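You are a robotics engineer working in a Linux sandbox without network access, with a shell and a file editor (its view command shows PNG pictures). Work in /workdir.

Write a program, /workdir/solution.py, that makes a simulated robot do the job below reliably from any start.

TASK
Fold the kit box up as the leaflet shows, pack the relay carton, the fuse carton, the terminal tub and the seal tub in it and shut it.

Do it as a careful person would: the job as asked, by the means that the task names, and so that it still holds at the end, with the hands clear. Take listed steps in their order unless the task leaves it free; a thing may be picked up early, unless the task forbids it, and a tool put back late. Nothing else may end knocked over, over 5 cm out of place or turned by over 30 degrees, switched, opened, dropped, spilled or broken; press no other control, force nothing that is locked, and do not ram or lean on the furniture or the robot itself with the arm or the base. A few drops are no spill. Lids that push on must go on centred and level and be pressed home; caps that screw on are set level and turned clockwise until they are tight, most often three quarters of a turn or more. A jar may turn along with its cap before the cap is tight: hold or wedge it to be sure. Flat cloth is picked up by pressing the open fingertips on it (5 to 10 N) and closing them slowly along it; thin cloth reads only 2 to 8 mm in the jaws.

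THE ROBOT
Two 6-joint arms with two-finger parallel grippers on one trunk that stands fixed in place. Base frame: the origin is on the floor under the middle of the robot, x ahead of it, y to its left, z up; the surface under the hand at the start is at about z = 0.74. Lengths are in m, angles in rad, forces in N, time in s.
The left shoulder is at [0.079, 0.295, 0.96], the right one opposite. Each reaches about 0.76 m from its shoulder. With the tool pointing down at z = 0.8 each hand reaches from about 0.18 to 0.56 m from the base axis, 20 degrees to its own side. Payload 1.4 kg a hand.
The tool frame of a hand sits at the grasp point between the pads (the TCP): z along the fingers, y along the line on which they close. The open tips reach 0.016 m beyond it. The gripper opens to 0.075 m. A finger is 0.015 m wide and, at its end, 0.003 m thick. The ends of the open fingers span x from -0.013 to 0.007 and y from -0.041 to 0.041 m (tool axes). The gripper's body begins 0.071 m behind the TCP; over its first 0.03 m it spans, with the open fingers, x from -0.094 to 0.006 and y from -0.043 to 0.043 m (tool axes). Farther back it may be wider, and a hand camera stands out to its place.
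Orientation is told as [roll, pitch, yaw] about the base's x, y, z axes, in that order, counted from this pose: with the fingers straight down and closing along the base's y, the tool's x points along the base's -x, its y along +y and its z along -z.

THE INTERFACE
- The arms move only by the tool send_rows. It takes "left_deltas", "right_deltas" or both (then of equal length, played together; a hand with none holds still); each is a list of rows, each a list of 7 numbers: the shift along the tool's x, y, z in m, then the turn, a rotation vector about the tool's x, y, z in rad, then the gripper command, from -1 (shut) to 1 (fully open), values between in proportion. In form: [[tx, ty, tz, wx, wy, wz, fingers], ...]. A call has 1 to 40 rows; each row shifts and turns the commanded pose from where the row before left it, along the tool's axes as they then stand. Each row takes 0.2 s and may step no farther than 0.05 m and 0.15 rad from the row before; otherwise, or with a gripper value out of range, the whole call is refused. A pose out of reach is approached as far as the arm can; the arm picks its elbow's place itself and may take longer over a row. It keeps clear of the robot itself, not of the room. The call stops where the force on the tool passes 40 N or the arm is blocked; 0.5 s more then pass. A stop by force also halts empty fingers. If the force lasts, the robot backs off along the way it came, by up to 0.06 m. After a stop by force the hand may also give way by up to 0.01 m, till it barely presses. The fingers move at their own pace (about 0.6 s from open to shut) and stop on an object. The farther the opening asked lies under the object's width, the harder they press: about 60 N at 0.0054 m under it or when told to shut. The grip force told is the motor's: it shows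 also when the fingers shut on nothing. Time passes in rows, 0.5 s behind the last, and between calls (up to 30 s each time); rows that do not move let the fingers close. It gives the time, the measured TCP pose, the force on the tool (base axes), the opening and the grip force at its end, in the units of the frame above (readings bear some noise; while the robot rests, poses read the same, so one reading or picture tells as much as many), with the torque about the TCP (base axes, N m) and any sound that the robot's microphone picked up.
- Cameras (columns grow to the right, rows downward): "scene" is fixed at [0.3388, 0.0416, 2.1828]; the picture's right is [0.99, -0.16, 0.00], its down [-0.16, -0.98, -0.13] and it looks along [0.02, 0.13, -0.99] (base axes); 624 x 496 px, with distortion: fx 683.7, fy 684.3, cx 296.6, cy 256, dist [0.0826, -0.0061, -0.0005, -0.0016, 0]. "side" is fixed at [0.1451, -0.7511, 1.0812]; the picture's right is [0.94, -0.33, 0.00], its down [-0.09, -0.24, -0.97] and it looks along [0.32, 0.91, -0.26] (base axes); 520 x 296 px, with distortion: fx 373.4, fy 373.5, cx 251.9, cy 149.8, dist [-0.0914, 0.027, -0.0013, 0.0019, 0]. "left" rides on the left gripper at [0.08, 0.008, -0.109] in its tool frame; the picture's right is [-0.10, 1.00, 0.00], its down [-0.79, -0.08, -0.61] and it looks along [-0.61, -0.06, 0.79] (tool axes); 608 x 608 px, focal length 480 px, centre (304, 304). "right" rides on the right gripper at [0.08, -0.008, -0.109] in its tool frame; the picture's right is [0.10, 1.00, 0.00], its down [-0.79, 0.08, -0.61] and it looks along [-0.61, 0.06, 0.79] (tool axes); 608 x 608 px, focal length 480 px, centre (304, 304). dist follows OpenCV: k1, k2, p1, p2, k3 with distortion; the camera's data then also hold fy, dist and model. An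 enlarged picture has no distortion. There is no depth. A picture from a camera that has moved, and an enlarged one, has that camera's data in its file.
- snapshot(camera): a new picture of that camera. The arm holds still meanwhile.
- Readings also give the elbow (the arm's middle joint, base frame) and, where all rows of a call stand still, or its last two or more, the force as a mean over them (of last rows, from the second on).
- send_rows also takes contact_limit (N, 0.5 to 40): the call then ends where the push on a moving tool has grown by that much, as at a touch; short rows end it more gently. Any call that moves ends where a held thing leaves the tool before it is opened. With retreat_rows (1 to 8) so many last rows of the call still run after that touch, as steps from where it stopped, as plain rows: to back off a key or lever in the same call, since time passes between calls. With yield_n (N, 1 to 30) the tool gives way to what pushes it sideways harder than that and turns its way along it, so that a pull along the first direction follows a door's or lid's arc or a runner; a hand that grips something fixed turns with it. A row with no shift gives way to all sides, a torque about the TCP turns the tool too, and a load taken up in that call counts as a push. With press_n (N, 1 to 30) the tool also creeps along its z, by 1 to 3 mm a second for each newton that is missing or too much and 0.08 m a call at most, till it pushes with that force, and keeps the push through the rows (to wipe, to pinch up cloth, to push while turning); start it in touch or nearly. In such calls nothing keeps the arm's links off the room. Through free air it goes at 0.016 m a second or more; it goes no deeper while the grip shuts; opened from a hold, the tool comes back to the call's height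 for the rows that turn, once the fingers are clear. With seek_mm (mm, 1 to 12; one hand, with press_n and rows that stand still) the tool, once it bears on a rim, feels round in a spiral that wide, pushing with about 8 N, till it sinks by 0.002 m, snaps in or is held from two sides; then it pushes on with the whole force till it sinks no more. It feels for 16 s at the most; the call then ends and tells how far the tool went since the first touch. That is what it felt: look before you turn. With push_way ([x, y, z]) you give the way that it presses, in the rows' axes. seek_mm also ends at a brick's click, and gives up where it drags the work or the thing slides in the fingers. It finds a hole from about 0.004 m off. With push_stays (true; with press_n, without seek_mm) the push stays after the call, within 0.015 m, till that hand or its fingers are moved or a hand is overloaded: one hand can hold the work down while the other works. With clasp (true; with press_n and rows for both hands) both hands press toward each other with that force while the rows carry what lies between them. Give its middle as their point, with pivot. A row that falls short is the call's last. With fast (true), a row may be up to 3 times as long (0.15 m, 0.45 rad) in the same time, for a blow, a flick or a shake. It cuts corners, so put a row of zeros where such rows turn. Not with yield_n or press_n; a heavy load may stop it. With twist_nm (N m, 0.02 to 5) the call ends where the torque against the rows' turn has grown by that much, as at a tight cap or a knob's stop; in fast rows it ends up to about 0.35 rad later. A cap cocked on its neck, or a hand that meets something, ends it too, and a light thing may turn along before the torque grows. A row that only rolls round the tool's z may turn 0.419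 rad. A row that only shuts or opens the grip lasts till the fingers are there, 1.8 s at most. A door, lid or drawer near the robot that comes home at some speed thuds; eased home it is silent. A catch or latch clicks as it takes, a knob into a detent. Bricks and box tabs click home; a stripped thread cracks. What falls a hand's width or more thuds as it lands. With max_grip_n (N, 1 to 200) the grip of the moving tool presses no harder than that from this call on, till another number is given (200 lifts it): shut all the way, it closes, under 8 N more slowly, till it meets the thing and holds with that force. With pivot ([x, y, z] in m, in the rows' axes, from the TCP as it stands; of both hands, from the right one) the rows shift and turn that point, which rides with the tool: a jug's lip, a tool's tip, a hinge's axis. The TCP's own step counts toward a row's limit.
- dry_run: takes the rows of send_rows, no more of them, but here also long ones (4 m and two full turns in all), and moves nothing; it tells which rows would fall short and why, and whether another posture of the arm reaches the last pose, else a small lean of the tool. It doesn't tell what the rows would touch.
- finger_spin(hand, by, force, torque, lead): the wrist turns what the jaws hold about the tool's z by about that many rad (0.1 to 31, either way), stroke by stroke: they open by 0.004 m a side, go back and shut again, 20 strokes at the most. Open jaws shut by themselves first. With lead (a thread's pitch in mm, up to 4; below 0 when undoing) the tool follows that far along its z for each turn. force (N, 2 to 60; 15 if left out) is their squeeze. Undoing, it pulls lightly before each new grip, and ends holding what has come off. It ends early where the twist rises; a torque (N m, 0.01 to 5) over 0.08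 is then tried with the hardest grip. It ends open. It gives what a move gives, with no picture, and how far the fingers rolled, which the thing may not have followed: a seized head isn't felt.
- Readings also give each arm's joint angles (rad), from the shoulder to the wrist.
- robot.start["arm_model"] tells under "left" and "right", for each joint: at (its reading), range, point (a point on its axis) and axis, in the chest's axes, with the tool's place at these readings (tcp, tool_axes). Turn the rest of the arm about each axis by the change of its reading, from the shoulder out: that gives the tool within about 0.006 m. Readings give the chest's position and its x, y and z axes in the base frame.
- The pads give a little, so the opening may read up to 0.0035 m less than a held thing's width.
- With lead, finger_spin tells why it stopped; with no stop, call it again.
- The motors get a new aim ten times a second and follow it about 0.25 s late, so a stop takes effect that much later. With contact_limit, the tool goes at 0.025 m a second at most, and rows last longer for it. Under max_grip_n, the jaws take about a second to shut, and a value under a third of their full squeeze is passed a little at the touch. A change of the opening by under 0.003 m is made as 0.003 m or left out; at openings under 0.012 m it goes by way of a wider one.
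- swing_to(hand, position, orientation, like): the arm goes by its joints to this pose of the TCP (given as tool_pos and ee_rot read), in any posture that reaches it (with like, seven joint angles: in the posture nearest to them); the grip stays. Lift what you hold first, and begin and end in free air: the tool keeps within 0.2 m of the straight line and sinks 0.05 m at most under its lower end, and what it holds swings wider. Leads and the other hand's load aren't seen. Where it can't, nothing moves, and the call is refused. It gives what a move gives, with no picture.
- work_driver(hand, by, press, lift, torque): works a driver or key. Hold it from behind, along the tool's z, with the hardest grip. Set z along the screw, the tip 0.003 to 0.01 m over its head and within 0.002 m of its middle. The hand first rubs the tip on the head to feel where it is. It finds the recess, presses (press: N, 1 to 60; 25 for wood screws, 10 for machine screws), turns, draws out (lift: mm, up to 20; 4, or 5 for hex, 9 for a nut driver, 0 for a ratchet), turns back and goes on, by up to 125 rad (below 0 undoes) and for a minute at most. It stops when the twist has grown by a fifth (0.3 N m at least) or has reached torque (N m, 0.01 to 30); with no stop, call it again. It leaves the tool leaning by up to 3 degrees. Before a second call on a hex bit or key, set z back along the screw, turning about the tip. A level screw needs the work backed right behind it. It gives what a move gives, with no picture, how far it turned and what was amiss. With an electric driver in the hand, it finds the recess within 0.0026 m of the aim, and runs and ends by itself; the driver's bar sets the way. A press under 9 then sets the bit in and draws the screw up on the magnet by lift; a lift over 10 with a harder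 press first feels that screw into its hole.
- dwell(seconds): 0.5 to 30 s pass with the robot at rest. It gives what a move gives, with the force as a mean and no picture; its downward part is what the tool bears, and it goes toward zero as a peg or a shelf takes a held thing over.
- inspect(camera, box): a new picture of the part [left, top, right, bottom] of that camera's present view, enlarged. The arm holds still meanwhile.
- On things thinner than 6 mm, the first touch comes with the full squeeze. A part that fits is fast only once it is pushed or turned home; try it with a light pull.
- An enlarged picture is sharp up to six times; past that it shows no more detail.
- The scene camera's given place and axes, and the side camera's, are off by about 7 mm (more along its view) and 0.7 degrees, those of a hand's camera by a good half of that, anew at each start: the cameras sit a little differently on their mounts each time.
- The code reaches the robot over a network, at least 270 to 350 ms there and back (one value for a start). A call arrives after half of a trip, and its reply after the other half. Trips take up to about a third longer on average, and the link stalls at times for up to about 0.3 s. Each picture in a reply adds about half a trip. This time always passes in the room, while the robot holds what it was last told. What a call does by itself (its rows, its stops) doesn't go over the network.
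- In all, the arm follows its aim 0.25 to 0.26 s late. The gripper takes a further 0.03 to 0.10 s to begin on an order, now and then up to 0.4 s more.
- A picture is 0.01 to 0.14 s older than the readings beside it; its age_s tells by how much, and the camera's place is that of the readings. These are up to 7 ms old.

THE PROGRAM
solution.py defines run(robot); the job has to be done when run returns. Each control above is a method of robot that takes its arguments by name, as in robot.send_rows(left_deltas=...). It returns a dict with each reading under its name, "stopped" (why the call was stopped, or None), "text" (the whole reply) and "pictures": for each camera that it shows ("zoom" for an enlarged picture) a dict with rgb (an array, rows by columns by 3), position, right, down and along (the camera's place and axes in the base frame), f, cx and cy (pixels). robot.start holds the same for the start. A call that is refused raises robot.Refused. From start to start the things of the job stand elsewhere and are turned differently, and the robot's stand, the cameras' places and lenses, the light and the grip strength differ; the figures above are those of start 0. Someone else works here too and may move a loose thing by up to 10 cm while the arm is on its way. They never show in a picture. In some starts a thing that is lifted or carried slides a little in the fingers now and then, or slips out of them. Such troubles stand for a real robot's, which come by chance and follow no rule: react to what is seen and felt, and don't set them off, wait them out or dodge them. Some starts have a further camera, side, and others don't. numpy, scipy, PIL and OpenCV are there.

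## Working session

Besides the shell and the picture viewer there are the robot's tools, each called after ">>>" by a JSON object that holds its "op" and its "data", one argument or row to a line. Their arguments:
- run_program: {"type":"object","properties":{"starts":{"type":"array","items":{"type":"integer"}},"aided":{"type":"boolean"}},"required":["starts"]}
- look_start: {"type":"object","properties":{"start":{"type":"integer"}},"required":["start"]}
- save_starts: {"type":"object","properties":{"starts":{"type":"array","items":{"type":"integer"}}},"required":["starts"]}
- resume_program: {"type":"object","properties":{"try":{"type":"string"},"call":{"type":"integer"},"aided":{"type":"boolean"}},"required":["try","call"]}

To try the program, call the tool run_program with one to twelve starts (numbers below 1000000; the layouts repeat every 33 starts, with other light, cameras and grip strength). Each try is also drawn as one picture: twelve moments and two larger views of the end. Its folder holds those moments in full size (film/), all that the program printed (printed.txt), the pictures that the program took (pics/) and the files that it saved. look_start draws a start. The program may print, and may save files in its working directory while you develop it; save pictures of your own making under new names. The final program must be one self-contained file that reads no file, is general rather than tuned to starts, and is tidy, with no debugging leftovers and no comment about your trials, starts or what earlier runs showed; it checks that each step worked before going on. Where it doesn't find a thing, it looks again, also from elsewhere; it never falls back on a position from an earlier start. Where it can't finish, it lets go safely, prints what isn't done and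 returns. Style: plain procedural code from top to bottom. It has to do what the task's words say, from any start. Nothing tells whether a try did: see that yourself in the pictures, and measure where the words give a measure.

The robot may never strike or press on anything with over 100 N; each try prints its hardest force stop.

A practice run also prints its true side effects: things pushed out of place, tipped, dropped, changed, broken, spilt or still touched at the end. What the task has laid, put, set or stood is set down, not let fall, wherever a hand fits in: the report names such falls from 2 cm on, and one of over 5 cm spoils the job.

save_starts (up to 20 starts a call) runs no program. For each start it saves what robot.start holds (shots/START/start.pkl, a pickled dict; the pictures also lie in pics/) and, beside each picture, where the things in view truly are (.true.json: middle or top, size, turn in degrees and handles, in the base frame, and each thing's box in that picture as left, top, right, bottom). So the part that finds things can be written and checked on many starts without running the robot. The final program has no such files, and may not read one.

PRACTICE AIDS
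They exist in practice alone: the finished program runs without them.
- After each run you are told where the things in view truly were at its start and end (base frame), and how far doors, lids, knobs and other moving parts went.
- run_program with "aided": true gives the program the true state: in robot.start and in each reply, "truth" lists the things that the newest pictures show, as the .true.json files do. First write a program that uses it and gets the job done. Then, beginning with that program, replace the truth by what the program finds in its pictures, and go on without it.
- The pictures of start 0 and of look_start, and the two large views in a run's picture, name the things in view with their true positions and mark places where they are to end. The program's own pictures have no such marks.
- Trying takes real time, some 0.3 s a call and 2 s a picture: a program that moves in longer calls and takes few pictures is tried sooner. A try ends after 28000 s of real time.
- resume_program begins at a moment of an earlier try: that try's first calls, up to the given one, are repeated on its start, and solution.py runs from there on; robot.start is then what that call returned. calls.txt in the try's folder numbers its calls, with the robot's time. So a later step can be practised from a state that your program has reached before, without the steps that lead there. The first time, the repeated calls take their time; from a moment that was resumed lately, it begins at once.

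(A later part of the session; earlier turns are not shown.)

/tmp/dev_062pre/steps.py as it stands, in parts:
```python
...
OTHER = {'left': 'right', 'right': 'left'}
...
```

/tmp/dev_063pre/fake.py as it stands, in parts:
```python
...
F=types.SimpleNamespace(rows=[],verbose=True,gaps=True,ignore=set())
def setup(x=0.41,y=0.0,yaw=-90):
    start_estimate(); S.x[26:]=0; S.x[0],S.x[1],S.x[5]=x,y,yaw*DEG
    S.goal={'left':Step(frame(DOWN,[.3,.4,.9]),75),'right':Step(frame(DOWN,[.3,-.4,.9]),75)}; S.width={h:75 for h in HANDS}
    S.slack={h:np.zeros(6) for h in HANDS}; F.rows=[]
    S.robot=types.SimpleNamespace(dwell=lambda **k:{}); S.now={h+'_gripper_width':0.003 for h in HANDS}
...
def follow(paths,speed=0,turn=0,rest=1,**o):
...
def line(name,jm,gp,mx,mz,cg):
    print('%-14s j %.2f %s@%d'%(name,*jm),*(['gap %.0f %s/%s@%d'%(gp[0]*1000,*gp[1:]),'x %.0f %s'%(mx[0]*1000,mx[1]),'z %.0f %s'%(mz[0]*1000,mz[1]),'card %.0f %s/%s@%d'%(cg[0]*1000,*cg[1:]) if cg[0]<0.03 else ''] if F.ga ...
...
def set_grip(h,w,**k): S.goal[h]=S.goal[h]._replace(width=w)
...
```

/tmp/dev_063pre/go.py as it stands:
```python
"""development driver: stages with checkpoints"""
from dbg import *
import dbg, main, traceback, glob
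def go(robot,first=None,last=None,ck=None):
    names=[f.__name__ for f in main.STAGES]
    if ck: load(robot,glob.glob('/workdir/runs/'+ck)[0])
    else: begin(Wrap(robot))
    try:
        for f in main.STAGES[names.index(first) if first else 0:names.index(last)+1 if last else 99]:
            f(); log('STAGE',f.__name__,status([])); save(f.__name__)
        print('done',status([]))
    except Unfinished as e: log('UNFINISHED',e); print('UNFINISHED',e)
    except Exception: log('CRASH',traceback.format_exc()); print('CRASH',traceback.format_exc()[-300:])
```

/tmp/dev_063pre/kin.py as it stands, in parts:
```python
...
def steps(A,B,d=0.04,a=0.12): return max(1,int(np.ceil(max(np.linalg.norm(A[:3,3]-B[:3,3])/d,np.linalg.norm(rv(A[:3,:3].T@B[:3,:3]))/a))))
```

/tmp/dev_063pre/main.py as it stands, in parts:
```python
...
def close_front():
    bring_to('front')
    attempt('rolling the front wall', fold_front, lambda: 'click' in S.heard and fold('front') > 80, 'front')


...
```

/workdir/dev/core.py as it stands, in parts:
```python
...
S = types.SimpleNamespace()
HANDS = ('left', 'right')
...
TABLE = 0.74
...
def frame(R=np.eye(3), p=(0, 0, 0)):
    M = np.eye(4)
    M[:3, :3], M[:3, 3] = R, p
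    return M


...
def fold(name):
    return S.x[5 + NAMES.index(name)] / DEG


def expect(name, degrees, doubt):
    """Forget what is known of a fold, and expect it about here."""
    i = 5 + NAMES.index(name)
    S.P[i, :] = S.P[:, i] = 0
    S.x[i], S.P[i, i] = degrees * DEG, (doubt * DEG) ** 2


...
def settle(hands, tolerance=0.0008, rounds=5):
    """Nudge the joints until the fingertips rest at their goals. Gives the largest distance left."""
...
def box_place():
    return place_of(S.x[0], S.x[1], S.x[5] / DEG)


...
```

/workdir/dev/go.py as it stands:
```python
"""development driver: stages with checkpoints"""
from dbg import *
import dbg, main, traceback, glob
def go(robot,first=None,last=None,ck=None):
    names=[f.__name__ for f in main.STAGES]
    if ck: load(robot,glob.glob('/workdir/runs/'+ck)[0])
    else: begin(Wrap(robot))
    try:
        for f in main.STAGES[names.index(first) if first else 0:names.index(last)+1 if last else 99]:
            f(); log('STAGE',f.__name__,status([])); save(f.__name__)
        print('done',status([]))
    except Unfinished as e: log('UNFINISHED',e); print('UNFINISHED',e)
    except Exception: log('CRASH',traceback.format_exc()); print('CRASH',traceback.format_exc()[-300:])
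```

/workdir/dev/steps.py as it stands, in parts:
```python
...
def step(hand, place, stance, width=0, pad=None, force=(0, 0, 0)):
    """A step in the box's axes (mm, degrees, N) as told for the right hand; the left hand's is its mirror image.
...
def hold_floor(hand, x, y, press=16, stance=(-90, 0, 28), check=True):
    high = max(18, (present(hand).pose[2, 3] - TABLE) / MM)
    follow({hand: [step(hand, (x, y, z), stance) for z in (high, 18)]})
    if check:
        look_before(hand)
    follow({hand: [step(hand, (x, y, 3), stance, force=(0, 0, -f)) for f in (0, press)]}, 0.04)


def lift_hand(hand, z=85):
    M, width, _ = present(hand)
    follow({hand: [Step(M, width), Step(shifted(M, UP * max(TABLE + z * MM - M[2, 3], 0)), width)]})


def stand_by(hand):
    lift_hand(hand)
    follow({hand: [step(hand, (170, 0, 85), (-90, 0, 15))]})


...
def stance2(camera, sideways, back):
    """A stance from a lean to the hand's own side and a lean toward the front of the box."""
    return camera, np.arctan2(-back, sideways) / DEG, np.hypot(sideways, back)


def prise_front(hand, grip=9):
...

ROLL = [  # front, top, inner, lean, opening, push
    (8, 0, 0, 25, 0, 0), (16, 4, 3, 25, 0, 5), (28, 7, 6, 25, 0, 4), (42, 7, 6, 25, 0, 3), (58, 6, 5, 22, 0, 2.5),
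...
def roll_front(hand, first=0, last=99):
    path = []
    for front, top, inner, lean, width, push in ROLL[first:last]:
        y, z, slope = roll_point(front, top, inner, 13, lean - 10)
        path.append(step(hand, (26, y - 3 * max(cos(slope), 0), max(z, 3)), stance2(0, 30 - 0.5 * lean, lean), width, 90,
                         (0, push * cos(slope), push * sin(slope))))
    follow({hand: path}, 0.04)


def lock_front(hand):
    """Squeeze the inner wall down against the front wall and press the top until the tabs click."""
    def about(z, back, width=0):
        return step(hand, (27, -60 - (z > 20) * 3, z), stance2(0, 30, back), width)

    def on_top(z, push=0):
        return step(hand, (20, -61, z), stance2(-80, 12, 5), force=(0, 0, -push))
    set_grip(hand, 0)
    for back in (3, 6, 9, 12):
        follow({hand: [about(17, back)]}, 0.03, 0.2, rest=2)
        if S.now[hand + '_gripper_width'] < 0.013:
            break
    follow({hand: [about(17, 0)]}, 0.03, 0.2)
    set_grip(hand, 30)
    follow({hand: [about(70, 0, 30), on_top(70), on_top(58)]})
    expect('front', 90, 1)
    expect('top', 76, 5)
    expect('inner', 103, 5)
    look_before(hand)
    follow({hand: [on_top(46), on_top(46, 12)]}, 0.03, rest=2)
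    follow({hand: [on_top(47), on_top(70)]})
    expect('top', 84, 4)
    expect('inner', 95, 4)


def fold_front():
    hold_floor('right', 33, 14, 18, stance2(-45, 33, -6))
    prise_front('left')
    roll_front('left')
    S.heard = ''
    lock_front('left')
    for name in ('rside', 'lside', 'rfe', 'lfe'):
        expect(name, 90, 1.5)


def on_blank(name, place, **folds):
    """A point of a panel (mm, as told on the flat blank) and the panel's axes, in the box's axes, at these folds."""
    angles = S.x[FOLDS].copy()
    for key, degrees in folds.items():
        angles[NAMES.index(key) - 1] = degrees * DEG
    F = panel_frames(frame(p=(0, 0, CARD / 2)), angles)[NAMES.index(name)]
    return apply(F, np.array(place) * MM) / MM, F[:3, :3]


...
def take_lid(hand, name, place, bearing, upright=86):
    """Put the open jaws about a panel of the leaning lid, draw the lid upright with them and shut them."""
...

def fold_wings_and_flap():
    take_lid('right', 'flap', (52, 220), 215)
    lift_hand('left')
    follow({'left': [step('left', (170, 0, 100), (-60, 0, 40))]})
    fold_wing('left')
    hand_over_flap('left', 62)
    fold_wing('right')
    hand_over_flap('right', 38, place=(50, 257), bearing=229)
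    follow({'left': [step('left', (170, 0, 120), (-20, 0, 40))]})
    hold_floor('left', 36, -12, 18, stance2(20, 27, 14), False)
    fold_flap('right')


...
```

```bash
cd /workdir; python - <<'E'
p='dev/steps.py'; s=open(p).read()
a=s.index('def lock_front'); b=s.index('def on_blank')
s=s[:a]+'''def lock_front(hand):
    """Squeeze the inner wall against the front wall while the other hand presses its top. Gives whether the tabs click."""
    def about(z, back, width=0):
        return step(hand, (27, -60 - (z > 20) * 3, z), stance2(0, 30, back), width)

    def on_top(z, push=0, y=-62):
        return step(other, (42, y, z), stance2(-80, 30, 0), force=(0, 0, -push))
    other, S.heard = OTHER[hand], ''
    for k in range(3):
        set_grip(hand, 0)
        for back in (3, 6, 9, 12):
            follow({hand: [about(17, back)]}, 0.03, 0.2, rest=2)
            if S.now[hand + '_gripper_width'] < 0.0115:
                break
        follow({hand: [about(17, 0)]}, 0.03, 0.2)
        if k == 0:
            lift_hand(other, 64)
            follow({other: [on_top(64), on_top(57)]}, 0.1)
            settle([other], 0.0015, 2)
        follow({other: [on_top(47), on_top(47, 8)]}, 0.03, rest=2)
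        set_grip(hand, 15)
        for push in (14, 2, 18):
            if 'click' not in S.heard:
                follow({other: [on_top(46, push)]}, rest=4)
        if 'click' in S.heard:
            follow({other: [on_top(46, 16)]}, rest=15)
        follow({other: [on_top(47), on_top(57)]})
        if 'click' in S.heard:
            break
    set_grip(hand, 30)
    follow({hand: [about(70, 0, 30)], other: [on_top(70)]})
    return 'click' in S.heard


def fold_front():
    hold_floor('right', 33, 14, 18, stance2(-45, 33, -6))
    prise_front('left')
    roll_front('left')
    folds = {'front': 90, 'top': 84, 'inner': 95, 'rside': 90, 'lside': 90, 'rfe': 90, 'lfe': 90}
    if not lock_front('left'):
        folds = {'front': 50, 'top': 50, 'inner': 58}
    for name, degrees in folds.items():
        expect(name, degrees, 1.5 if degrees == 90 else 4)


'''+s[b:]
s=s.replace('''def fold_wings_and_flap():
    take_lid(''','''def fold_wings_and_flap():
    hold_floor('left', 32, -12, 18, stance2(20, 26, 14))
    take_lid(''')
open(p,'w').write(s)
p='dev/main.py'; s=open(p).read()
s=s.replace("and fold('front') > 80, 'front')","and fold('front') > 80, 'front', 'top', 'inner')")
open(p,'w').write(s)
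E
cat > tools/rehall.py <<'E'
import sys; sys.path.insert(0,'/workdir/dev')
from fake import *
import fake,main,moves,items
core.S.heard='click'
def loc(*a): pass
main.locate=moves.locate=loc; main.bring_to=lambda p:None
class H(str):
    def __contains__(s,k): return True
setup(*map(float,sys.argv[2:5])); S.stand=frame(p=(9,0,TABLE)); S.edge=0.2
for h in HANDS: S.goal[h]=step(h,(170,0,85),(-90,0,15))
_f=steps.follow
def f2(paths,*a,**k):
    S.heard='click'; _f(paths,*a,**k); name=sys._getframe(1).f_code.co_name; r=F.rows[-1]; F.rows[-1]=(name,*r[1:]); line(name+' '+'+'.join(h[0] for h in paths),*r[1:])
F.verbose=False; steps.follow=moves.follow=core.follow=f2
def once(what,action,done,*d):
    print('--',what); action()
    for h in HANDS: stand_by(h)
main.attempt=once; main.best_place=lambda p:box_place()
exec(sys.argv[1])
E
python tools/rehall.py 'folds(rside=87,lside=87,rfe=88,lfe=88,rbe=88,lbe=88); main.close_front()' 0.44 0 -90 | tail -22;  python tools/rehall.py 'tray(); main.stand_lid(); main.fold_lid()' 0.385 0 -92 
```

```text
hold_floor r   j 0.59 r4@0 gap 142 body/body@1 x 380 cam z 67 body card 14 finger/rside@1
hold_floor r   j 0.73 r3@0 gap 152 body/body@0 x 380 cam z 52 body card 2 finger/rside@0
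prise_front l  j 0.62 l3@0 gap 60 CMD nose/fore@1 x 222 body z 83 body 
prise_front l  j 0.93 l3@0 gap 47 CMD nose/fore@1 x 227 body z 75 body 
prise_front l  j 0.99 l3@0 gap 40 CMD nose/fore@1 x 233 body z 75 body 
prise_front l  j 0.93 l3@3 gap 49 CMD nose/fore@0 x 221 body z 79 body 
prise_front l  j 0.77 l3@0 gap 86 CMD nose/fore@1 x 173 wrist z 61 body 
prise_front l  j 0.83 l3@0 gap 53 CMD nose/fore@3 x 208 body z 79 body 
prise_front l  j 0.78 l3@2 gap 67 CMD nose/fore@0 x 191 body z 81 body 
roll_front l   j 0.67 l3@0 gap 43 finger/body@11 x 171 wrist z 56 body card -1 finger/inner@1
lock_front l   j 1.10 l3@0 gap 54 body/body@0 x 331 body z 69 cam card -1 finger/lfe@0
lock_front l   j 1.11 l5@0 gap 49 body/body@0 x 337 body z 70 cam card -1 finger/lfe@0
lift_hand r    j 0.65 r4@1 gap 34 body/body@1 x 380 cam z 52 body card 2 finger/rside@0
lock_front r   j 0.80 r4@0 gap 26 body/body@1 x 282 cam z 108 body card 13 finger/rfe@1
lock_front r   j 1.07 r5@0 gap 21 body/body@0 x 277 cam z 98 body card 4 finger/rfe@0
lock_front r   j 1.06 r4@0 gap 21 body/body@0 x 277 cam z 97 body card 3 finger/rfe@0
lock_front r   j 1.05 r4@1 gap 21 body/body@0 x 277 cam z 98 body card 4 finger/rfe@0
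lock_front l+r j 1.01 r4@0 gap 19 finger/body@0 x 329 finger z 87 cam card 9 finger/lfe@0
lift_hand l    j 1.02 l4@1 gap 23 finger/body@0 x 329 finger z 123 cam card 23 finger/inner@0
stand_by l     j 0.60 l4@0 gap 60 finger/body@0 x 365 finger z 150 cam 
lift_hand r    j 0.96 r4@1 gap 183 body/body@0 x 368 finger z 121 body card 22 finger/inner@0
stand_by r     j 0.60 r4@0 gap 221 body/body@0 x 390 finger z 143 body 
-- raising the lid
raise_lid l    j 0.70 l4@0 gap 162 nose/nose@0 x 374 finger z 137 body card 16 finger/lside@1
raise_lid l    j 0.91 l4@0 gap 161 nose/body@0 x 274 cam z 104 body card 13 finger/lside@0
raise_lid l    j 0.80 l4@0 gap 162 nose/nose@0 x 374 finger z 139 body card 10 finger/lside@0
shift_box l    j 0.80 l4@0 gap 162 nose/nose@0 x 374 finger z 139 body card 10 finger/lside@0
raise_lid r    j 0.65 r5@1 gap 180 nose/body@0 x 416 cam z 18 body 
raise_lid l    j 0.89 l4@0 gap 190 body/body@0 x 274 cam z 108 body card -1 finger/lside@0
raise_lid l    j 0.75 l4@0 gap 189 finger/body@0 x 276 cam z 123 body card 13 finger/lside@0
hold_floor l   j 0.86 l3@1 gap 175 body/cam@1 x 271 body z 74 body card 20 finger/inner@1
hold_floor l   j 0.79 l3@1 gap 169 body/cam@0 x 271 body z 59 body card 10 finger/inner@0
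raise_lid r    j 0.64 r5@1 gap 110 body/finger@6 x 393 cam z 21 body 
raise_lid r    j 0.69 r5@0 gap 78 body/finger@2 x 373 body z 126 body 
raise_lid r    j 0.65 r5@3 gap 86 body/finger@0 x 385 cam z 91 body 
lift_hand l    j 0.85 l3@0 gap 193 body/cam@1 x 271 body z 59 body card 10 finger/inner@0
stand_by l     j 0.71 l4@0 gap 227 finger/body@0 x 341 finger z 155 cam 
lift_hand r    j 0.65 r5@0 gap 307 body/finger@1 x 396 cam z 91 body 
stand_by r     j 0.76 r4@0 gap 300 body/body@0 x 372 finger z 121 body 
-- folding the wings and the flap
hold_floor l   j 0.86 l3@1 gap 124 body/body@1 x 271 body z 74 body card 20 finger/inner@1
hold_floor l   j 0.79 l3@1 gap 134 body/body@0 x 271 body z 59 body card 10 finger/inner@0
take_lid r     j 0.64 r5@0 gap 127 body/finger@0 x 198 fore z 150 cam card 26 finger/rwing@0
take_lid r     j 0.62 r5@2 gap 96 nose/finger@2 x 455 cam z 118 cam card -1 finger/flap@1
lift_hand l    j 0.85 l3@0 gap 84 nose/body@1 x 271 body z 59 body card 10 finger/inner@0
fold_wings_and_flap l j 0.75 l4@0 gap 112 body/finger@0 x 335 cam z 139 body 
fold_wing l    j 0.38 l5@1 gap 153 finger/finger@2 x 341 cam z 60 cam card 4 finger/lwing@1
fold_wing l    j 0.39 l5@0 gap 39 nose/body@8 x 279 cam z 60 cam card 22 finger/lwing@0
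fold_wing l    j 0.62 l3@2 gap 92 nose/body@0 x 279 cam z 71 cam card 27 cam/front@0
fold_wing l    j 0.38 l5@2 gap 150 finger/finger@0 x 267 cam z 48 cam card 4 finger/lwing@3
fold_wing l    j 0.38 l5@1 gap 131 CMD finger/finger@1 x 430 finger z 48 cam card 1 finger/lwing@1
fold_wing l    j 0.38 l5@0 gap 104 CMD finger/finger@1 x 429 finger z 48 cam card 3 finger/lwing@1
fold_wing l    j 0.38 l5@2 gap 112 finger/finger@0 x 413 finger z 48 cam card 2 finger/lwing@1
hand_over_flap l j 0.43 l4@0 gap 97 finger/finger@2 x 209 fore z 88 cam card 14 finger/lwing@1
hand_over_flap r j 0.54 r4@0 gap 117 finger/finger@0 x 190 fore z 146 cam card 27 finger/lid@0
fold_wing r    j 0.38 r5@0 gap 153 finger/finger@2 x 421 finger z 60 cam card 4 finger/rwing@1
fold_wing r    j 0.40 r5@0 gap 39 body/nose@8 x 274 cam z 60 cam card 22 finger/rwing@0
fold_wing r    j 0.59 r3@2 gap 90 body/nose@0 x 274 cam z 71 cam card 27 cam/front@0
fold_wing r    j 0.38 r5@2 gap 150 finger/finger@0 x 255 cam z 48 cam card 4 finger/rwing@3
fold_wing r    j 0.40 r5@1 gap 131 CMD finger/finger@1 x 419 finger z 48 cam card 1 finger/rwing@1
fold_wing r    j 0.40 r5@0 gap 104 CMD finger/finger@1 x 420 finger z 48 cam card 3 finger/rwing@1
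fold_wing r    j 0.38 r5@2 gap 112 finger/finger@0 x 402 finger z 48 cam card 2 finger/rwing@1
hand_over_flap r j 0.32 r4@0 gap 88 finger/finger@1 x 190 fore z 110 cam card 27 finger/rwing@0
hand_over_flap l j 0.39 l4@0 gap 102 finger/finger@0 x 208 fore z 146 cam card 14 finger/lwing@0
fold_wings_and_flap l j 0.53 l4@0 gap 149 finger/finger@0 x 183 fore z 146 cam 
hold_floor l   j 0.83 l3@1 gap 68 nose/body@0 x 271 body z 73 body card 19 finger/lside@1
hold_floor l   j 0.76 l3@1 gap 102 nose/finger@0 x 271 body z 58 body card 9 finger/lside@0
fold_flap r    j 0.41 r4@11 gap 40 nose/body@7 x 132 fore z 92 body card -1 finger/rwing@11
fold_flap r    j 0.74 r6@0 gap 35 nose/body@1 x 123 fore z 133 body card -1 finger/lid@0
fold_flap r    j 0.82 r6@0 gap 44 nose/body@0 x 82 fore z 174 cam card 13 finger/flap@0
lift_hand l    j 0.83 l3@0 gap 56 nose/finger@1 x 271 body z 58 body card 9 finger/lside@0
stand_by l     j 0.71 l4@0 gap 81 nose/finger@0 x 340 finger z 153 cam 
lift_hand r    j 0.82 r6@0 gap 219 body/finger@0 x 82 fore z 192 cam 
stand_by r     j 0.76 r4@0 gap 215 body/body@0 x 84 fore z 155 body 
```

```bash
cd /workdir; python - <<'E'
p='dev/steps.py'; s=open(p).read()
s=s.replace("return step(other, (42, y, z), stance2(-80, 30, 0), force=(0, 0, -push))","return step(other, (52, y, z), stance2(-80, 36, 0), force=(0, 0, -push))")
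s=s.replace('''            lift_hand(other, 64)
            follow({other: [on_top(64), on_top(57)]}, 0.1)
''','''            follow({other: [step(other, (x, 14, z), BESIDE_ROLL) for x, z in ((33, 3), (56, 60))] + [on_top(62), on_top(56)]}, 0.1)
''')
s=s.replace("hold_floor('right', 33, 14, 18, stance2(-45, 33, -6))","hold_floor('right', 33, 14, 18, BESIDE_ROLL)")
s=s.replace("ROLL = [  # front","BESIDE_ROLL = stance2(-45, 33, -6)\nROLL = [  # front")
s=s.replace("step(hand, (27, -60 - (z > 20) * 3, z)","step(hand, (30, -60 - (z > 20) * 3, z)").replace("step(hand, (26, y - 3","step(hand, (29, y - 3")
s=s.replace("follow({hand: [about(70, 0, 30)], other: [on_top(70)]})","follow({hand: [about(70, 0, 30)], other: [step(other, (90, -62, 85), stance2(-80, 36, 0))]})")
open(p,'w').write(s)
E
python tools/rehall.py 'folds(rside=87,lside=87,rfe=88,lfe=88,rbe=88,lbe=88); main.close_front()' 0.44 0 -90 | tail -14
cat > solution.py <<'E'
import sys; sys.path.insert(0,'/workdir/dev')
from go import *
def run(robot): go(robot)
E
```

```text
prise_front l  j 0.83 l3@0 gap 53 CMD nose/fore@3 x 208 body z 79 body 
prise_front l  j 0.78 l3@2 gap 67 CMD nose/fore@0 x 191 body z 81 body 
roll_front l   j 0.66 l3@0 gap 44 finger/body@11 x 171 wrist z 56 body card -1 finger/inner@1
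lock_front l   j 1.09 l3@0 gap 56 body/body@0 x 331 body z 69 cam card -1 finger/lfe@0
lock_front l   j 1.11 l5@0 gap 51 body/body@0 x 337 body z 70 cam card -1 finger/lfe@0
lock_front r   j 0.66 r4@1 gap 46 body/body@3 x 278 cam z 52 body card 2 finger/rside@0
lock_front r   j 0.96 r5@0 gap 44 body/body@0 x 275 cam z 90 body card 0 finger/rfe@0
lock_front r   j 1.14 r4@0 gap 44 body/body@0 x 275 cam z 89 body card -0 finger/rfe@0
lock_front r   j 0.96 r5@0 gap 44 body/body@0 x 275 cam z 90 body card 0 finger/rfe@0
lock_front l+r j 0.94 r5@0 gap 57 body/body@0 x 282 cam z 87 cam card 9 finger/lfe@0
lift_hand l    j 1.02 l4@1 gap 80 finger/body@0 x 329 finger z 123 cam card 23 finger/inner@0
stand_by l     j 0.60 l4@0 gap 114 finger/body@0 x 365 finger z 150 cam 
lift_hand r    j 0.94 r5@0 gap 241 body/body@0 x 369 finger z 128 body 
stand_by r     j 0.60 r4@0 gap 260 body/body@0 x 390 finger z 137 body 
```

>>> {"op": "run_program", "data": {
  "starts": [0,1,2,3,9,26],
  "aided": true
}}

```text
start 0: the program ran to its end; ended at 891 s after 379 calls; force stops 0; side effects: none; picture: runs/064_start0/film.png
truly, at the start (base frame, m): kit box middle [0.438, 0.017, 0.741], turned -58.0 degrees; relay carton middle [0.48, 0.281, 0.755], turned 88.0 degrees; kit box inside top [0.44, 0.018, 0.743], turned -58.0 degrees; fuse carton middle [0.291, 0.241, 0.75], turned 20.0 degrees; terminal tub middle [0.332, -0.215, 0.753], turned -144.0 degrees; seal tub middle [0.605, -0.096, 0.751], turned 133.0 degrees; kit box inner wall middle [0.321, -0.055, 0.741], turned to 0.0 degrees (shut 90.0, open 0.0); kit box wall top middle [0.342, -0.042, 0.741], turned to -0.0 degrees (shut 90.0, open 0.0); kit box front wall middle [0.363, -0.029, 0.741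], turned to -0.0 degrees (shut 90.0, open 0.0); kit box left side middle [0.382, 0.109, 0.741], turned to 0.0 degrees (shut 90.0, open 0.0); kit box right front ear middle [0.418, -0.122, 0.741], turned to -0.0 degrees (shut 90.0, open 0.0); kit box left back ear middle [0.456, 0.155, 0.741], turned to 0.0 degrees (shut 90.0, open 0.0); kit box left front ear middle [0.305, 0.062, 0.741], turned to -0.0 degrees (shut 90.0, open 0.0); kit box right side middle [0.495, -0.075, 0.741], turned to 0.0 degrees (shut 90.0, open 0.0); kit box left lid wing middle [0.535, 0.192, 0.741], turned to 0.0 degrees (shut 90.0, open 0.0); kit box back wall middle [0.514, 0.063, 0.741], turned to -0.0 degrees (shut 90.0, open 0.0)
truly, at the end (base frame, m): kit box middle [0.464, -0.019, 0.742], turned -89.0 degrees; relay carton middle [0.404, 0.28, 0.755], turned 176.0 degrees; kit box inside top [0.465, -0.019, 0.743], turned -89.0 degrees; fuse carton middle [0.291, 0.241, 0.75], turned 20.0 degrees; terminal tub middle [0.399, -0.293, 0.753], turned -57.0 degrees; seal tub middle [0.393, -0.38, 0.751], turned 117.0 degrees; kit box right side middle [0.466, -0.113, 0.762], turned to 70.0 degrees (shut 90.0, open 0.0); kit box left side middle [0.462, 0.072, 0.763], turned to 77.2 degrees (shut 90.0, open 0.0); kit box right back ear middle [0.528, -0.089, 0.77], turned to 90.4 degrees (shut 90.0, open 0.0); kit box right front ear middle [0.387, -0.094, 0.769], turned to 55.2 degrees (shut 90.0, open 0.0); kit box left front ear middle [0.397, 0.044, 0.768], turned to 86.3 degrees (shut 90.0, open 0.0); kit box left back ear middle [0.526, 0.049, 0.768], turned to 88.1 degrees (shut 90.0, open 0.0); kit box right lid wing middle [0.64, -0.114, 0.742], turned to 0.2 degrees (shut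 90.0, open 0.0); kit box back wall middle [0.552, -0.018, 0.742], turned to -0.2 degrees (shut 90.0, open 0.0); kit box front wall middle [0.375, -0.021, 0.742], turned to 0.9 degrees (shut 90.0, open 0.0); kit box left lid wing middle [0.636, 0.082, 0.742], turned to 0.0 degrees (shut 90.0, open 0.0)
truly, parts that move: kit box inner wall turns from 90 (shut) to 0 (open) degrees: 0 at the start, 0 to 6.7 on the way, 1.1 at the end; kit box wall top turns from 90 (shut) to 0 (open) degrees: -0 at the start, -0.2 to 7.2 on the way, 0.9 at the end; kit box front wall turns from 90 (shut) to 0 (open) degrees: -0 at the start, -0 to 6.3 on the way, 0.9 at the end; kit box left side turns from 90 (shut) to 0 (open) degrees: 0 at the start, 0 to 145.7 on the way, 77.2 at the end; kit box right front ear turns from 90 (shut) to 0 (open) degrees: -0 at the start, -25.5 to 146.3 on the way, 55.2 at the end; kit box left back ear turns from 90 (shut) to 0 (open) degrees: 0 at the start, -27.2 to 148.7 on the way, 88.1 at the end; kit box left front ear turns from 90 (shut) to 0 (open) degrees: -0 at the start, -27.3 to 144.4 on the way, 86.3 at the end; kit box right side turns from 90 (shut) to 0 (open) degrees: 0 at the start, -0.3 to 145.1 on the way, 70 at the end
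UNFINISHED rolling the front wall

start 1: the program ran to its end; ended at 242 s after 145 calls; force stops 0; side effects: none; picture: runs/064_start1/film.png
truly, at the start (base frame, m): kit box middle [0.365, -0.138, 0.741], turned -94.0 degrees; relay carton middle [0.379, 0.165, 0.755], turned 36.0 degrees; kit box inside top [0.367, -0.138, 0.743], turned -94.0 degrees; fuse carton middle [0.418, 0.097, 0.75], turned 164.0 degrees; terminal tub middle [0.453, -0.335, 0.753], turned -108.0 degrees; seal tub middle [0.36, -0.313, 0.751], turned 23.0 degrees; kit box right side middle [0.358, -0.246, 0.741], turned to 0.0 degrees (shut 90.0, open 0.0); kit box right front ear middle [0.268, -0.24, 0.741], turned to -0.0 degrees (shut 90.0, open 0.0); kit box right back ear middle [0.446, -0.251, 0.741], turned to 0.0 degrees (shut 90.0, open 0.0); kit box front wall middle [0.277, -0.132, 0.741], turned to -0.0 degrees (shut 90.0, open 0.0); kit box right lid wing middle [0.533, -0.247, 0.741], turned to 0.0 degrees (shut 90.0, open 0.0); kit box back wall middle [0.453, -0.144, 0.741], turned to -0.0 degrees (shut 90.0, open 0.0); kit box wall top middle [0.252, -0.131, 0.741], turned to -0.0 degrees (shut 90.0, open 0.0); kit box inner wall middle [0.228, -0.129, 0.741], turned to 0.0 degrees (shut 90.0, open 0.0); kit box lid middle [0.536, -0.149, 0.741], turned to -0.0 degrees (shut 90.0, open 0.0); kit box left side middle [0.372, -0.03, 0.741], turned to 0.0 degrees (shut 90.0, open 0.0)
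truly, at the end (base frame, m): kit box middle [0.365, -0.138, 0.741], turned -94.0 degrees; relay carton middle [0.379, 0.165, 0.755], turned 36.0 degrees; kit box inside top [0.367, -0.138, 0.743], turned -94.0 degrees; fuse carton middle [0.418, 0.097, 0.75], turned 164.0 degrees; terminal tub middle [0.453, -0.335, 0.753], turned -108.0 degrees; seal tub middle [0.37, -0.524, 0.751], turned 97.0 degrees; kit box right front ear middle [0.268, -0.24, 0.741], turned to -0.0 degrees (shut 90.0, open 0.0); kit box right side middle [0.358, -0.246, 0.741], turned to 0.0 degrees (shut 90.0, open 0.0); kit box inner wall middle [0.228, -0.129, 0.741], turned to 0.0 degrees (shut 90.0, open 0.0); kit box wall top middle [0.252, -0.131, 0.741], turned to -0.0 degrees (shut 90.0, open 0.0); kit box front wall middle [0.277, -0.132, 0.741], turned to -0.0 degrees (shut 90.0, open 0.0); kit box right back ear middle [0.446, -0.251, 0.741], turned to 0.0 degrees (shut 90.0, open 0.0); kit box left front ear middle [0.282, -0.025, 0.741], turned to -0.0 degrees (shut 90.0, open 0.0); kit box back wall middle [0.453, -0.144, 0.741], turned to -0.0 degrees (shut 90.0, open 0.0); kit box left side middle [0.372, -0.03, 0.741], turned to 0.0 degrees (shut 90.0, open 0.0); kit box right lid wing middle [0.533, -0.247, 0.741], turned to 0.0 degrees (shut 90.0, open 0.0)
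truly, parts that move: kit box right side turns from 90 (shut) to 0 (open) degrees: 0 at the start, 0 to 0 on the way, 0 at the end; kit box right front ear turns from 90 (shut) to 0 (open) degrees: -0 at the start, -0 to -0 on the way, -0 at the end; kit box right back ear turns from 90 (shut) to 0 (open) degrees: 0 at the start, 0 to 0 on the way, 0 at the end; kit box front wall turns from 90 (shut) to 0 (open) degrees: -0 at the start, -0 to -0 on the way, -0 at the end; kit box right lid wing turns from 90 (shut) to 0 (open) degrees: 0 at the start, 0 to 0 on the way, 0 at the end; kit box back wall turns from 90 (shut) to 0 (open) degrees: -0 at the start, -0 to -0 on the way, -0 at the end; kit box wall top turns from 90 (shut) to 0 (open) degrees: -0 at the start, -0 to -0 on the way, -0 at the end; kit box inner wall turns from 90 (shut) to 0 (open) degrees: 0 at the start, 0 to 0 on the way, 0 at the end
UNFINISHED the bench could not be cleared

start 2: the program ran to its end; ended at 788 s after 300 calls; force stops 0; side effects: none; picture: runs/064_start2/film.png
truly, at the start (base frame, m): kit box middle [0.444, 0.012, 0.741], turned -74.0 degrees; relay carton middle [0.414, 0.278, 0.755], turned 76.0 degrees; kit box inside top [0.446, 0.012, 0.743], turned -74.0 degrees; fuse carton middle [0.516, 0.301, 0.75], turned -23.0 degrees; terminal tub middle [0.356, -0.194, 0.753], turned -150.0 degrees; seal tub middle [0.526, -0.25, 0.751], turned 46.0 degrees; kit box left front ear middle [0.328, 0.091, 0.741], turned to -0.0 degrees (shut 90.0, open 0.0); kit box inner wall middle [0.312, -0.025, 0.741], turned to -0.0 degrees (shut 90.0, open 0.0); kit box right front ear middle [0.387, -0.116, 0.741], turned to -0.0 degrees (shut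 90.0, open 0.0); kit box wall top middle [0.335, -0.019, 0.741], turned to -0.0 degrees (shut 90.0, open 0.0); kit box front wall middle [0.359, -0.012, 0.741], turned to -0.0 degrees (shut 90.0, open 0.0); kit box left side middle [0.415, 0.116, 0.741], turned to 0.0 degrees (shut 90.0, open 0.0); kit box right side middle [0.474, -0.092, 0.741], turned to 0.0 degrees (shut 90.0, open 0.0); kit box left back ear middle [0.499, 0.14, 0.741], turned to 0.0 degrees (shut 90.0, open 0.0); kit box back wall middle [0.529, 0.036, 0.741], turned to -0.0 degrees (shut 90.0, open 0.0); kit box right back ear middle [0.558, -0.068, 0.741], turned to 0.0 degrees (shut 90.0, open 0.0)
truly, at the end (base frame, m): kit box middle [0.44, 0.0, 0.742], turned -92.0 degrees; relay carton middle [0.414, 0.278, 0.755], turned 76.0 degrees; kit box inside top [0.441, 0.0, 0.743], turned -92.0 degrees; fuse carton middle [0.516, 0.301, 0.75], turned -23.0 degrees; terminal tub middle [0.396, -0.26, 0.753], turned -85.0 degrees; seal tub middle [0.396, -0.349, 0.751], turned 125.0 degrees; kit box left side middle [0.442, 0.088, 0.763], turned to 85.0 degrees (shut 90.0, open 0.0); kit box right side middle [0.437, -0.088, 0.763], turned to 85.3 degrees (shut 90.0, open 0.0); kit box left back ear middle [0.506, 0.062, 0.765], turned to 87.5 degrees (shut 90.0, open 0.0); kit box left front ear middle [0.376, 0.063, 0.765], turned to 84.4 degrees (shut 90.0, open 0.0); kit box right back ear middle [0.501, -0.066, 0.765], turned to 90.9 degrees (shut 90.0, open 0.0); kit box right front ear middle [0.372, -0.06, 0.765], turned to 83.7 degrees (shut 90.0, open 0.0); kit box inner wall middle [0.357, 0.002, 0.801], turned to 3.6 degrees (shut 90.0, open 0.0); kit box wall top middle [0.348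, 0.002, 0.779], turned to 57.2 degrees (shut 90.0, open 0.0); kit box front wall middle [0.36, 0.002, 0.759], turned to 51.9 degrees (shut 90.0, open 0.0); kit box left lid wing middle [0.616, 0.093, 0.742], turned to 0.0 degrees (shut 90.0, open 0.0)
truly, parts that move: kit box left front ear turns from 90 (shut) to 0 (open) degrees: -0 at the start, -16.7 to 141.3 on the way, 84.4 at the end; kit box inner wall turns from 90 (shut) to 0 (open) degrees: -0 at the start, -2.6 to 13.7 on the way, 3.6 at the end; kit box right front ear turns from 90 (shut) to 0 (open) degrees: -0 at the start, -18.2 to 140.5 on the way, 83.7 at the end; kit box wall top turns from 90 (shut) to 0 (open) degrees: -0 at the start, -1.7 to 97.9 on the way, 57.2 at the end; kit box front wall turns from 90 (shut) to 0 (open) degrees: -0 at the start, -0.1 to 90.8 on the way, 51.9 at the end; kit box left side turns from 90 (shut) to 0 (open) degrees: 0 at the start, 0 to 141.9 on the way, 85 at the end; kit box right side turns from 90 (shut) to 0 (open) degrees: 0 at the start, 0 to 142.4 on the way, 85.3 at the end; kit box left back ear turns from 90 (shut) to 0 (open) degrees: 0 at the start, -16.7 to 148.9 on the way, 87.5 at the end
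UNFINISHED rolling the front wall

start 3: the program ran to its end; ended at 706 s after 290 calls; force stops 0; side effects: none; picture: runs/064_start3/film.png
truly, at the start (base frame, m): kit box middle [0.423, -0.036, 0.741], turned -80.0 degrees; relay carton middle [0.474, 0.204, 0.755], turned 44.0 degrees; kit box inside top [0.425, -0.035, 0.743], turned -80.0 degrees; fuse carton middle [0.354, 0.131, 0.75], turned 147.0 degrees; terminal tub middle [0.435, -0.233, 0.753], turned -59.0 degrees; seal tub middle [0.307, -0.234, 0.751], turned -17.0 degrees; kit box left front ear middle [0.315, 0.055, 0.741], turned to -0.0 degrees (shut 90.0, open 0.0); kit box left side middle [0.404, 0.071, 0.741], turned to 0.0 degrees (shut 90.0, open 0.0); kit box right front ear middle [0.353, -0.158, 0.741], turned to -0.0 degrees (shut 90.0, open 0.0); kit box inner wall middle [0.287, -0.059, 0.741], turned to 0.0 degrees (shut 90.0, open 0.0); kit box wall top middle [0.312, -0.055, 0.741], turned to -0.0 degrees (shut 90.0, open 0.0); kit box front wall middle [0.336, -0.051, 0.741], turned to -0.0 degrees (shut 90.0, open 0.0); kit box left back ear middle [0.491, 0.086, 0.741], turned to 0.0 degrees (shut 90.0, open 0.0); kit box right side middle [0.442, -0.142, 0.741], turned to 0.0 degrees (shut 90.0, open 0.0); kit box back wall middle [0.51, -0.021, 0.741], turned to -0.0 degrees (shut 90.0, open 0.0); kit box right back ear middle [0.528, -0.127, 0.741], turned to 0.0 degrees (shut 90.0, open 0.0)
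truly, at the end (base frame, m): kit box middle [0.431, 0.209, 0.76], turned -18.0 degrees; relay carton middle [0.402, 0.341, 0.755], turned 9.0 degrees; kit box inside top [0.432, 0.211, 0.762], turned -18.0 degrees; fuse carton middle [0.404, 0.252, 0.75], turned 174.0 degrees; terminal tub middle [0.388, -0.394, 0.753], turned -24.0 degrees; seal tub middle [0.406, -0.32, 0.751], turned 67.0 degrees; kit box left side middle [0.353, 0.234, 0.799], turned to 86.5 degrees (shut 90.0, open 0.0); kit box left back ear middle [0.397, 0.288, 0.797], turned to 87.0 degrees (shut 90.0, open 0.0); kit box left front ear middle [0.358, 0.164, 0.793], turned to 85.2 degrees (shut 90.0, open 0.0); kit box left lid wing middle [0.394, 0.404, 0.783], turned to 0.0 degrees (shut 90.0, open 0.0); kit box inner wall middle [0.417, 0.138, 0.802], turned to 71.8 degrees (shut 90.0, open 0.0); kit box wall top middle [0.409, 0.118, 0.794], turned to 45.0 degrees (shut 90.0, open 0.0); kit box back wall middle [0.459, 0.293, 0.763], turned to -0.0 degrees (shut 90.0, open 0.0); kit box front wall middle [0.409, 0.132, 0.775], turned to 52.3 degrees (shut 90.0, open 0.0); kit box lid middle [0.485, 0.372, 0.764], turned to -1.2 degrees (shut 90.0, open 0.0); kit box right back ear middle [0.515, 0.249, 0.772], turned to 87.7 degrees (shut 90.0, open 0.0)
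truly, parts that move: kit box left front ear turns from 90 (shut) to 0 (open) degrees: -0 at the start, -22.9 to 143.2 on the way, 85.2 at the end; kit box left side turns from 90 (shut) to 0 (open) degrees: 0 at the start, -0.1 to 144.1 on the way, 86.5 at the end; kit box right front ear turns from 90 (shut) to 0 (open) degrees: -0 at the start, -23.5 to 146.9 on the way, 87.4 at the end; kit box inner wall turns from 90 (shut) to 0 (open) degrees: 0 at the start, 0 to 120.3 on the way, 71.8 at the end; kit box wall top turns from 90 (shut) to 0 (open) degrees: -0 at the start, -0 to 76.8 on the way, 45 at the end; kit box front wall turns from 90 (shut) to 0 (open) degrees: -0 at the start, -0 to 90.6 on the way, 52.3 at the end; kit box left back ear turns from 90 (shut) to 0 (open) degrees: 0 at the start, -22.8 to 148.5 on the way, 87 at the end; kit box right side turns from 90 (shut) to 0 (open) degrees: 0 at the start, -0.1 to 144.4 on the way, 88 at the end
UNFINISHED the box could not be made out

start 9: the program ran to its end; ended at 83 s after 47 calls; force stops 0; side effects: none; picture: runs/064_start9/film.png
truly, at the start (base frame, m): kit box middle [0.389, -0.026, 0.741], turned 170.0 degrees; relay carton middle [0.49, 0.198, 0.755], turned -10.0 degrees; kit box inside top [0.388, -0.028, 0.743], turned 170.0 degrees; fuse carton middle [0.403, 0.29, 0.75], turned 152.0 degrees; terminal tub middle [0.491, -0.348, 0.753], turned -97.0 degrees; seal tub middle [0.296, -0.348, 0.751], turned 108.0 degrees; kit box right front ear middle [0.299, 0.082, 0.741], turned to -0.0 degrees (shut 90.0, open 0.0); kit box lid middle [0.358, -0.195, 0.741], turned to -0.0 degrees (shut 90.0, open 0.0); kit box lid flap middle [0.344, -0.272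, 0.741], turned to 0.0 degrees (shut 90.0, open 0.0); kit box right lid wing middle [0.261, -0.18, 0.741], turned to 0.0 degrees (shut 90.0, open 0.0); kit box wall top middle [0.409, 0.085, 0.741], turned to -0.0 degrees (shut 90.0, open 0.0); kit box inner wall middle [0.413, 0.109, 0.741], turned to 0.0 degrees (shut 90.0, open 0.0); kit box front wall middle [0.404, 0.06, 0.741], turned to -0.0 degrees (shut 90.0, open 0.0); kit box back wall middle [0.373, -0.113, 0.741], turned to -0.0 degrees (shut 90.0, open 0.0); kit box right side middle [0.282, -0.007, 0.741], turned to 0.0 degrees (shut 90.0, open 0.0); kit box left lid wing middle [0.454, -0.215, 0.741], turned to 0.0 degrees (shut 90.0, open 0.0)
truly, at the end (base frame, m): kit box middle [0.389, -0.026, 0.741], turned 170.0 degrees; relay carton middle [0.49, 0.198, 0.755], turned -10.0 degrees; kit box inside top [0.388, -0.028, 0.743], turned 170.0 degrees; fuse carton middle [0.403, 0.29, 0.75], turned 152.0 degrees; terminal tub middle [0.491, -0.348, 0.753], turned -97.0 degrees; seal tub middle [0.296, -0.348, 0.751], turned 108.0 degrees; kit box right lid wing middle [0.261, -0.18, 0.741], turned to 0.0 degrees (shut 90.0, open 0.0); kit box lid flap middle [0.344, -0.272, 0.741], turned to 0.0 degrees (shut 90.0, open 0.0); kit box lid middle [0.358, -0.195, 0.741], turned to -0.0 degrees (shut 90.0, open 0.0); kit box right back ear middle [0.267, -0.093, 0.741], turned to 0.0 degrees (shut 90.0, open 0.0); kit box right front ear middle [0.299, 0.082, 0.741], turned to -0.0 degrees (shut 90.0, open 0.0); kit box back wall middle [0.373, -0.113, 0.741], turned to -0.0 degrees (shut 90.0, open 0.0); kit box left lid wing middle [0.454, -0.215, 0.741], turned to 0.0 degrees (shut 90.0, open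 0.0); kit box inner wall middle [0.413, 0.109, 0.741], turned to 0.0 degrees (shut 90.0, open 0.0); kit box right side middle [0.282, -0.007, 0.741], turned to 0.0 degrees (shut 90.0, open 0.0); kit box wall top middle [0.409, 0.085, 0.741], turned to -0.0 degrees (shut 90.0, open 0.0)
truly, parts that move: kit box right front ear turns from 90 (shut) to 0 (open) degrees: -0 at the start, -0 to -0 on the way, -0 at the end; kit box lid turns from 90 (shut) to 0 (open) degrees: -0 at the start, -0 to -0 on the way, -0 at the end; kit box lid flap turns from 90 (shut) to 0 (open) degrees: 0 at the start, 0 to 0 on the way, 0 at the end; kit box right lid wing turns from 90 (shut) to 0 (open) degrees: 0 at the start, 0 to 0 on the way, 0 at the end; kit box wall top turns from 90 (shut) to 0 (open) degrees: -0 at the start, -0 to -0 on the way, -0 at the end; kit box inner wall turns from 90 (shut) to 0 (open) degrees: 0 at the start, 0 to 0 on the way, 0 at the end; kit box front wall turns from 90 (shut) to 0 (open) degrees: -0 at the start, -0 to -0 on the way, -0 at the end; kit box back wall turns from 90 (shut) to 0 (open) degrees: -0 at the start, -0 to -0 on the way, -0 at the end
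UNFINISHED the seal tub is nowhere to be seen

start 26: the program ran to its end; ended at 1344 s after 569 calls; force stops 0; side effects: none; picture: runs/064_start26/film.png
truly, at the start (base frame, m): kit box middle [0.513, -0.129, 0.741], turned 103.0 degrees; relay carton middle [0.459, 0.085, 0.755], turned -30.0 degrees; kit box inside top [0.512, -0.129, 0.743], turned 103.0 degrees; fuse carton middle [0.599, 0.238, 0.75], turned 51.0 degrees; terminal tub middle [0.485, -0.427, 0.753], turned 180.0 degrees; seal tub middle [0.498, -0.367, 0.751], turned 95.0 degrees; kit box left lid wing middle [0.366, -0.263, 0.741], turned to 0.0 degrees (shut 90.0, open 0.0); kit box lid middle [0.346, -0.167, 0.741], turned to -0.0 degrees (shut 90.0, open 0.0); kit box lid flap middle [0.27, -0.185, 0.741], turned to -0.0 degrees (shut 90.0, open 0.0); kit box left back ear middle [0.452, -0.254, 0.741], turned to 0.0 degrees (shut 90.0, open 0.0); kit box back wall middle [0.427, -0.149, 0.741], turned to -0.0 degrees (shut 90.0, open 0.0); kit box right lid wing middle [0.322, -0.072, 0.741], turned to 0.0 degrees (shut 90.0, open 0.0); kit box left side middle [0.537, -0.234, 0.741], turned to -0.0 degrees (shut 90.0, open 0.0); kit box right back ear middle [0.404, -0.043, 0.741], turned to 0.0 degrees (shut 90.0, open 0.0); kit box right side middle [0.489, -0.023, 0.741], turned to 0.0 degrees (shut 90.0, open 0.0); kit box left front ear middle [0.625, -0.214, 0.741], turned to -0.0 degrees (shut 90.0, open 0.0)
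truly, at the end (base frame, m): kit box middle [0.418, 0.006, 0.741], turned -94.0 degrees; relay carton middle [0.444, 0.046, 0.758], turned -93.0 degrees; kit box inside top [0.42, 0.006, 0.743], turned -94.0 degrees; fuse carton middle [0.398, 0.046, 0.753], turned -94.0 degrees; terminal tub middle [0.434, -0.039, 0.756], turned 72.0 degrees; seal tub middle [0.394, -0.009, 0.754], turned -27.0 degrees; kit box left front ear middle [0.359, 0.069, 0.762], turned to 89.6 degrees (shut 90.0, open 0.0); kit box right front ear middle [0.351, -0.049, 0.763], turned to 89.6 degrees (shut 90.0, open 0.0); kit box right side middle [0.413, -0.08, 0.763], turned to 90.0 degrees (shut 90.0, open 0.0); kit box left side middle [0.424, 0.092, 0.763], turned to 91.7 degrees (shut 90.0, open 0.0); kit box right lid wing middle [0.417, -0.076, 0.768], turned to 91.0 degrees (shut 90.0, open 0.0); kit box left lid wing middle [0.428, 0.088, 0.768], turned to 89.7 degrees (shut 90.0, open 0.0); kit box wall top middle [0.355, 0.01, 0.785], turned to 78.5 degrees (shut 90.0, open 0.0); kit box front wall middle [0.352, 0.01, 0.763], turned to 89.4 degrees (shut 90.0, open 0.0); kit box inner wall middle [0.359, 0.01, 0.765], turned to 100.4 degrees (shut 90.0, open 0.0); kit box lid flap middle [0.363, 0.009, 0.767], turned to 86.4 degrees (shut 90.0, open 0.0)
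truly, parts that move: kit box left lid wing turns from 90 (shut) to 0 (open) degrees: 0 at the start, 0 to 153.8 on the way, 89.7 at the end; kit box lid turns from 90 (shut) to 0 (open) degrees: -0 at the start, -0 to 93.1 on the way, 93.1 at the end; kit box lid flap turns from 90 (shut) to 0 (open) degrees: -0 at the start, -1.3 to 116.3 on the way, 86.4 at the end; kit box left back ear turns from 90 (shut) to 0 (open) degrees: 0 at the start, -24.6 to 151.4 on the way, 89.4 at the end; kit box back wall turns from 90 (shut) to 0 (open) degrees: -0 at the start, -1.2 to 90.6 on the way, 87 at the end; kit box right lid wing turns from 90 (shut) to 0 (open) degrees: 0 at the start, 0 to 156.4 on the way, 91 at the end; kit box left side turns from 90 (shut) to 0 (open) degrees: -0 at the start, -0.1 to 144.8 on the way, 91.7 at the end; kit box right back ear turns from 90 (shut) to 0 (open) degrees: 0 at the start, -22.2 to 147.1 on the way, 89.3 at the end
done  | rside=90 lside=92 rfe=90 lfe=90 front=89 top=78 inner=100 rwing=91 lwing=90 flap=86 (418 6 741 y-94 t0)
```

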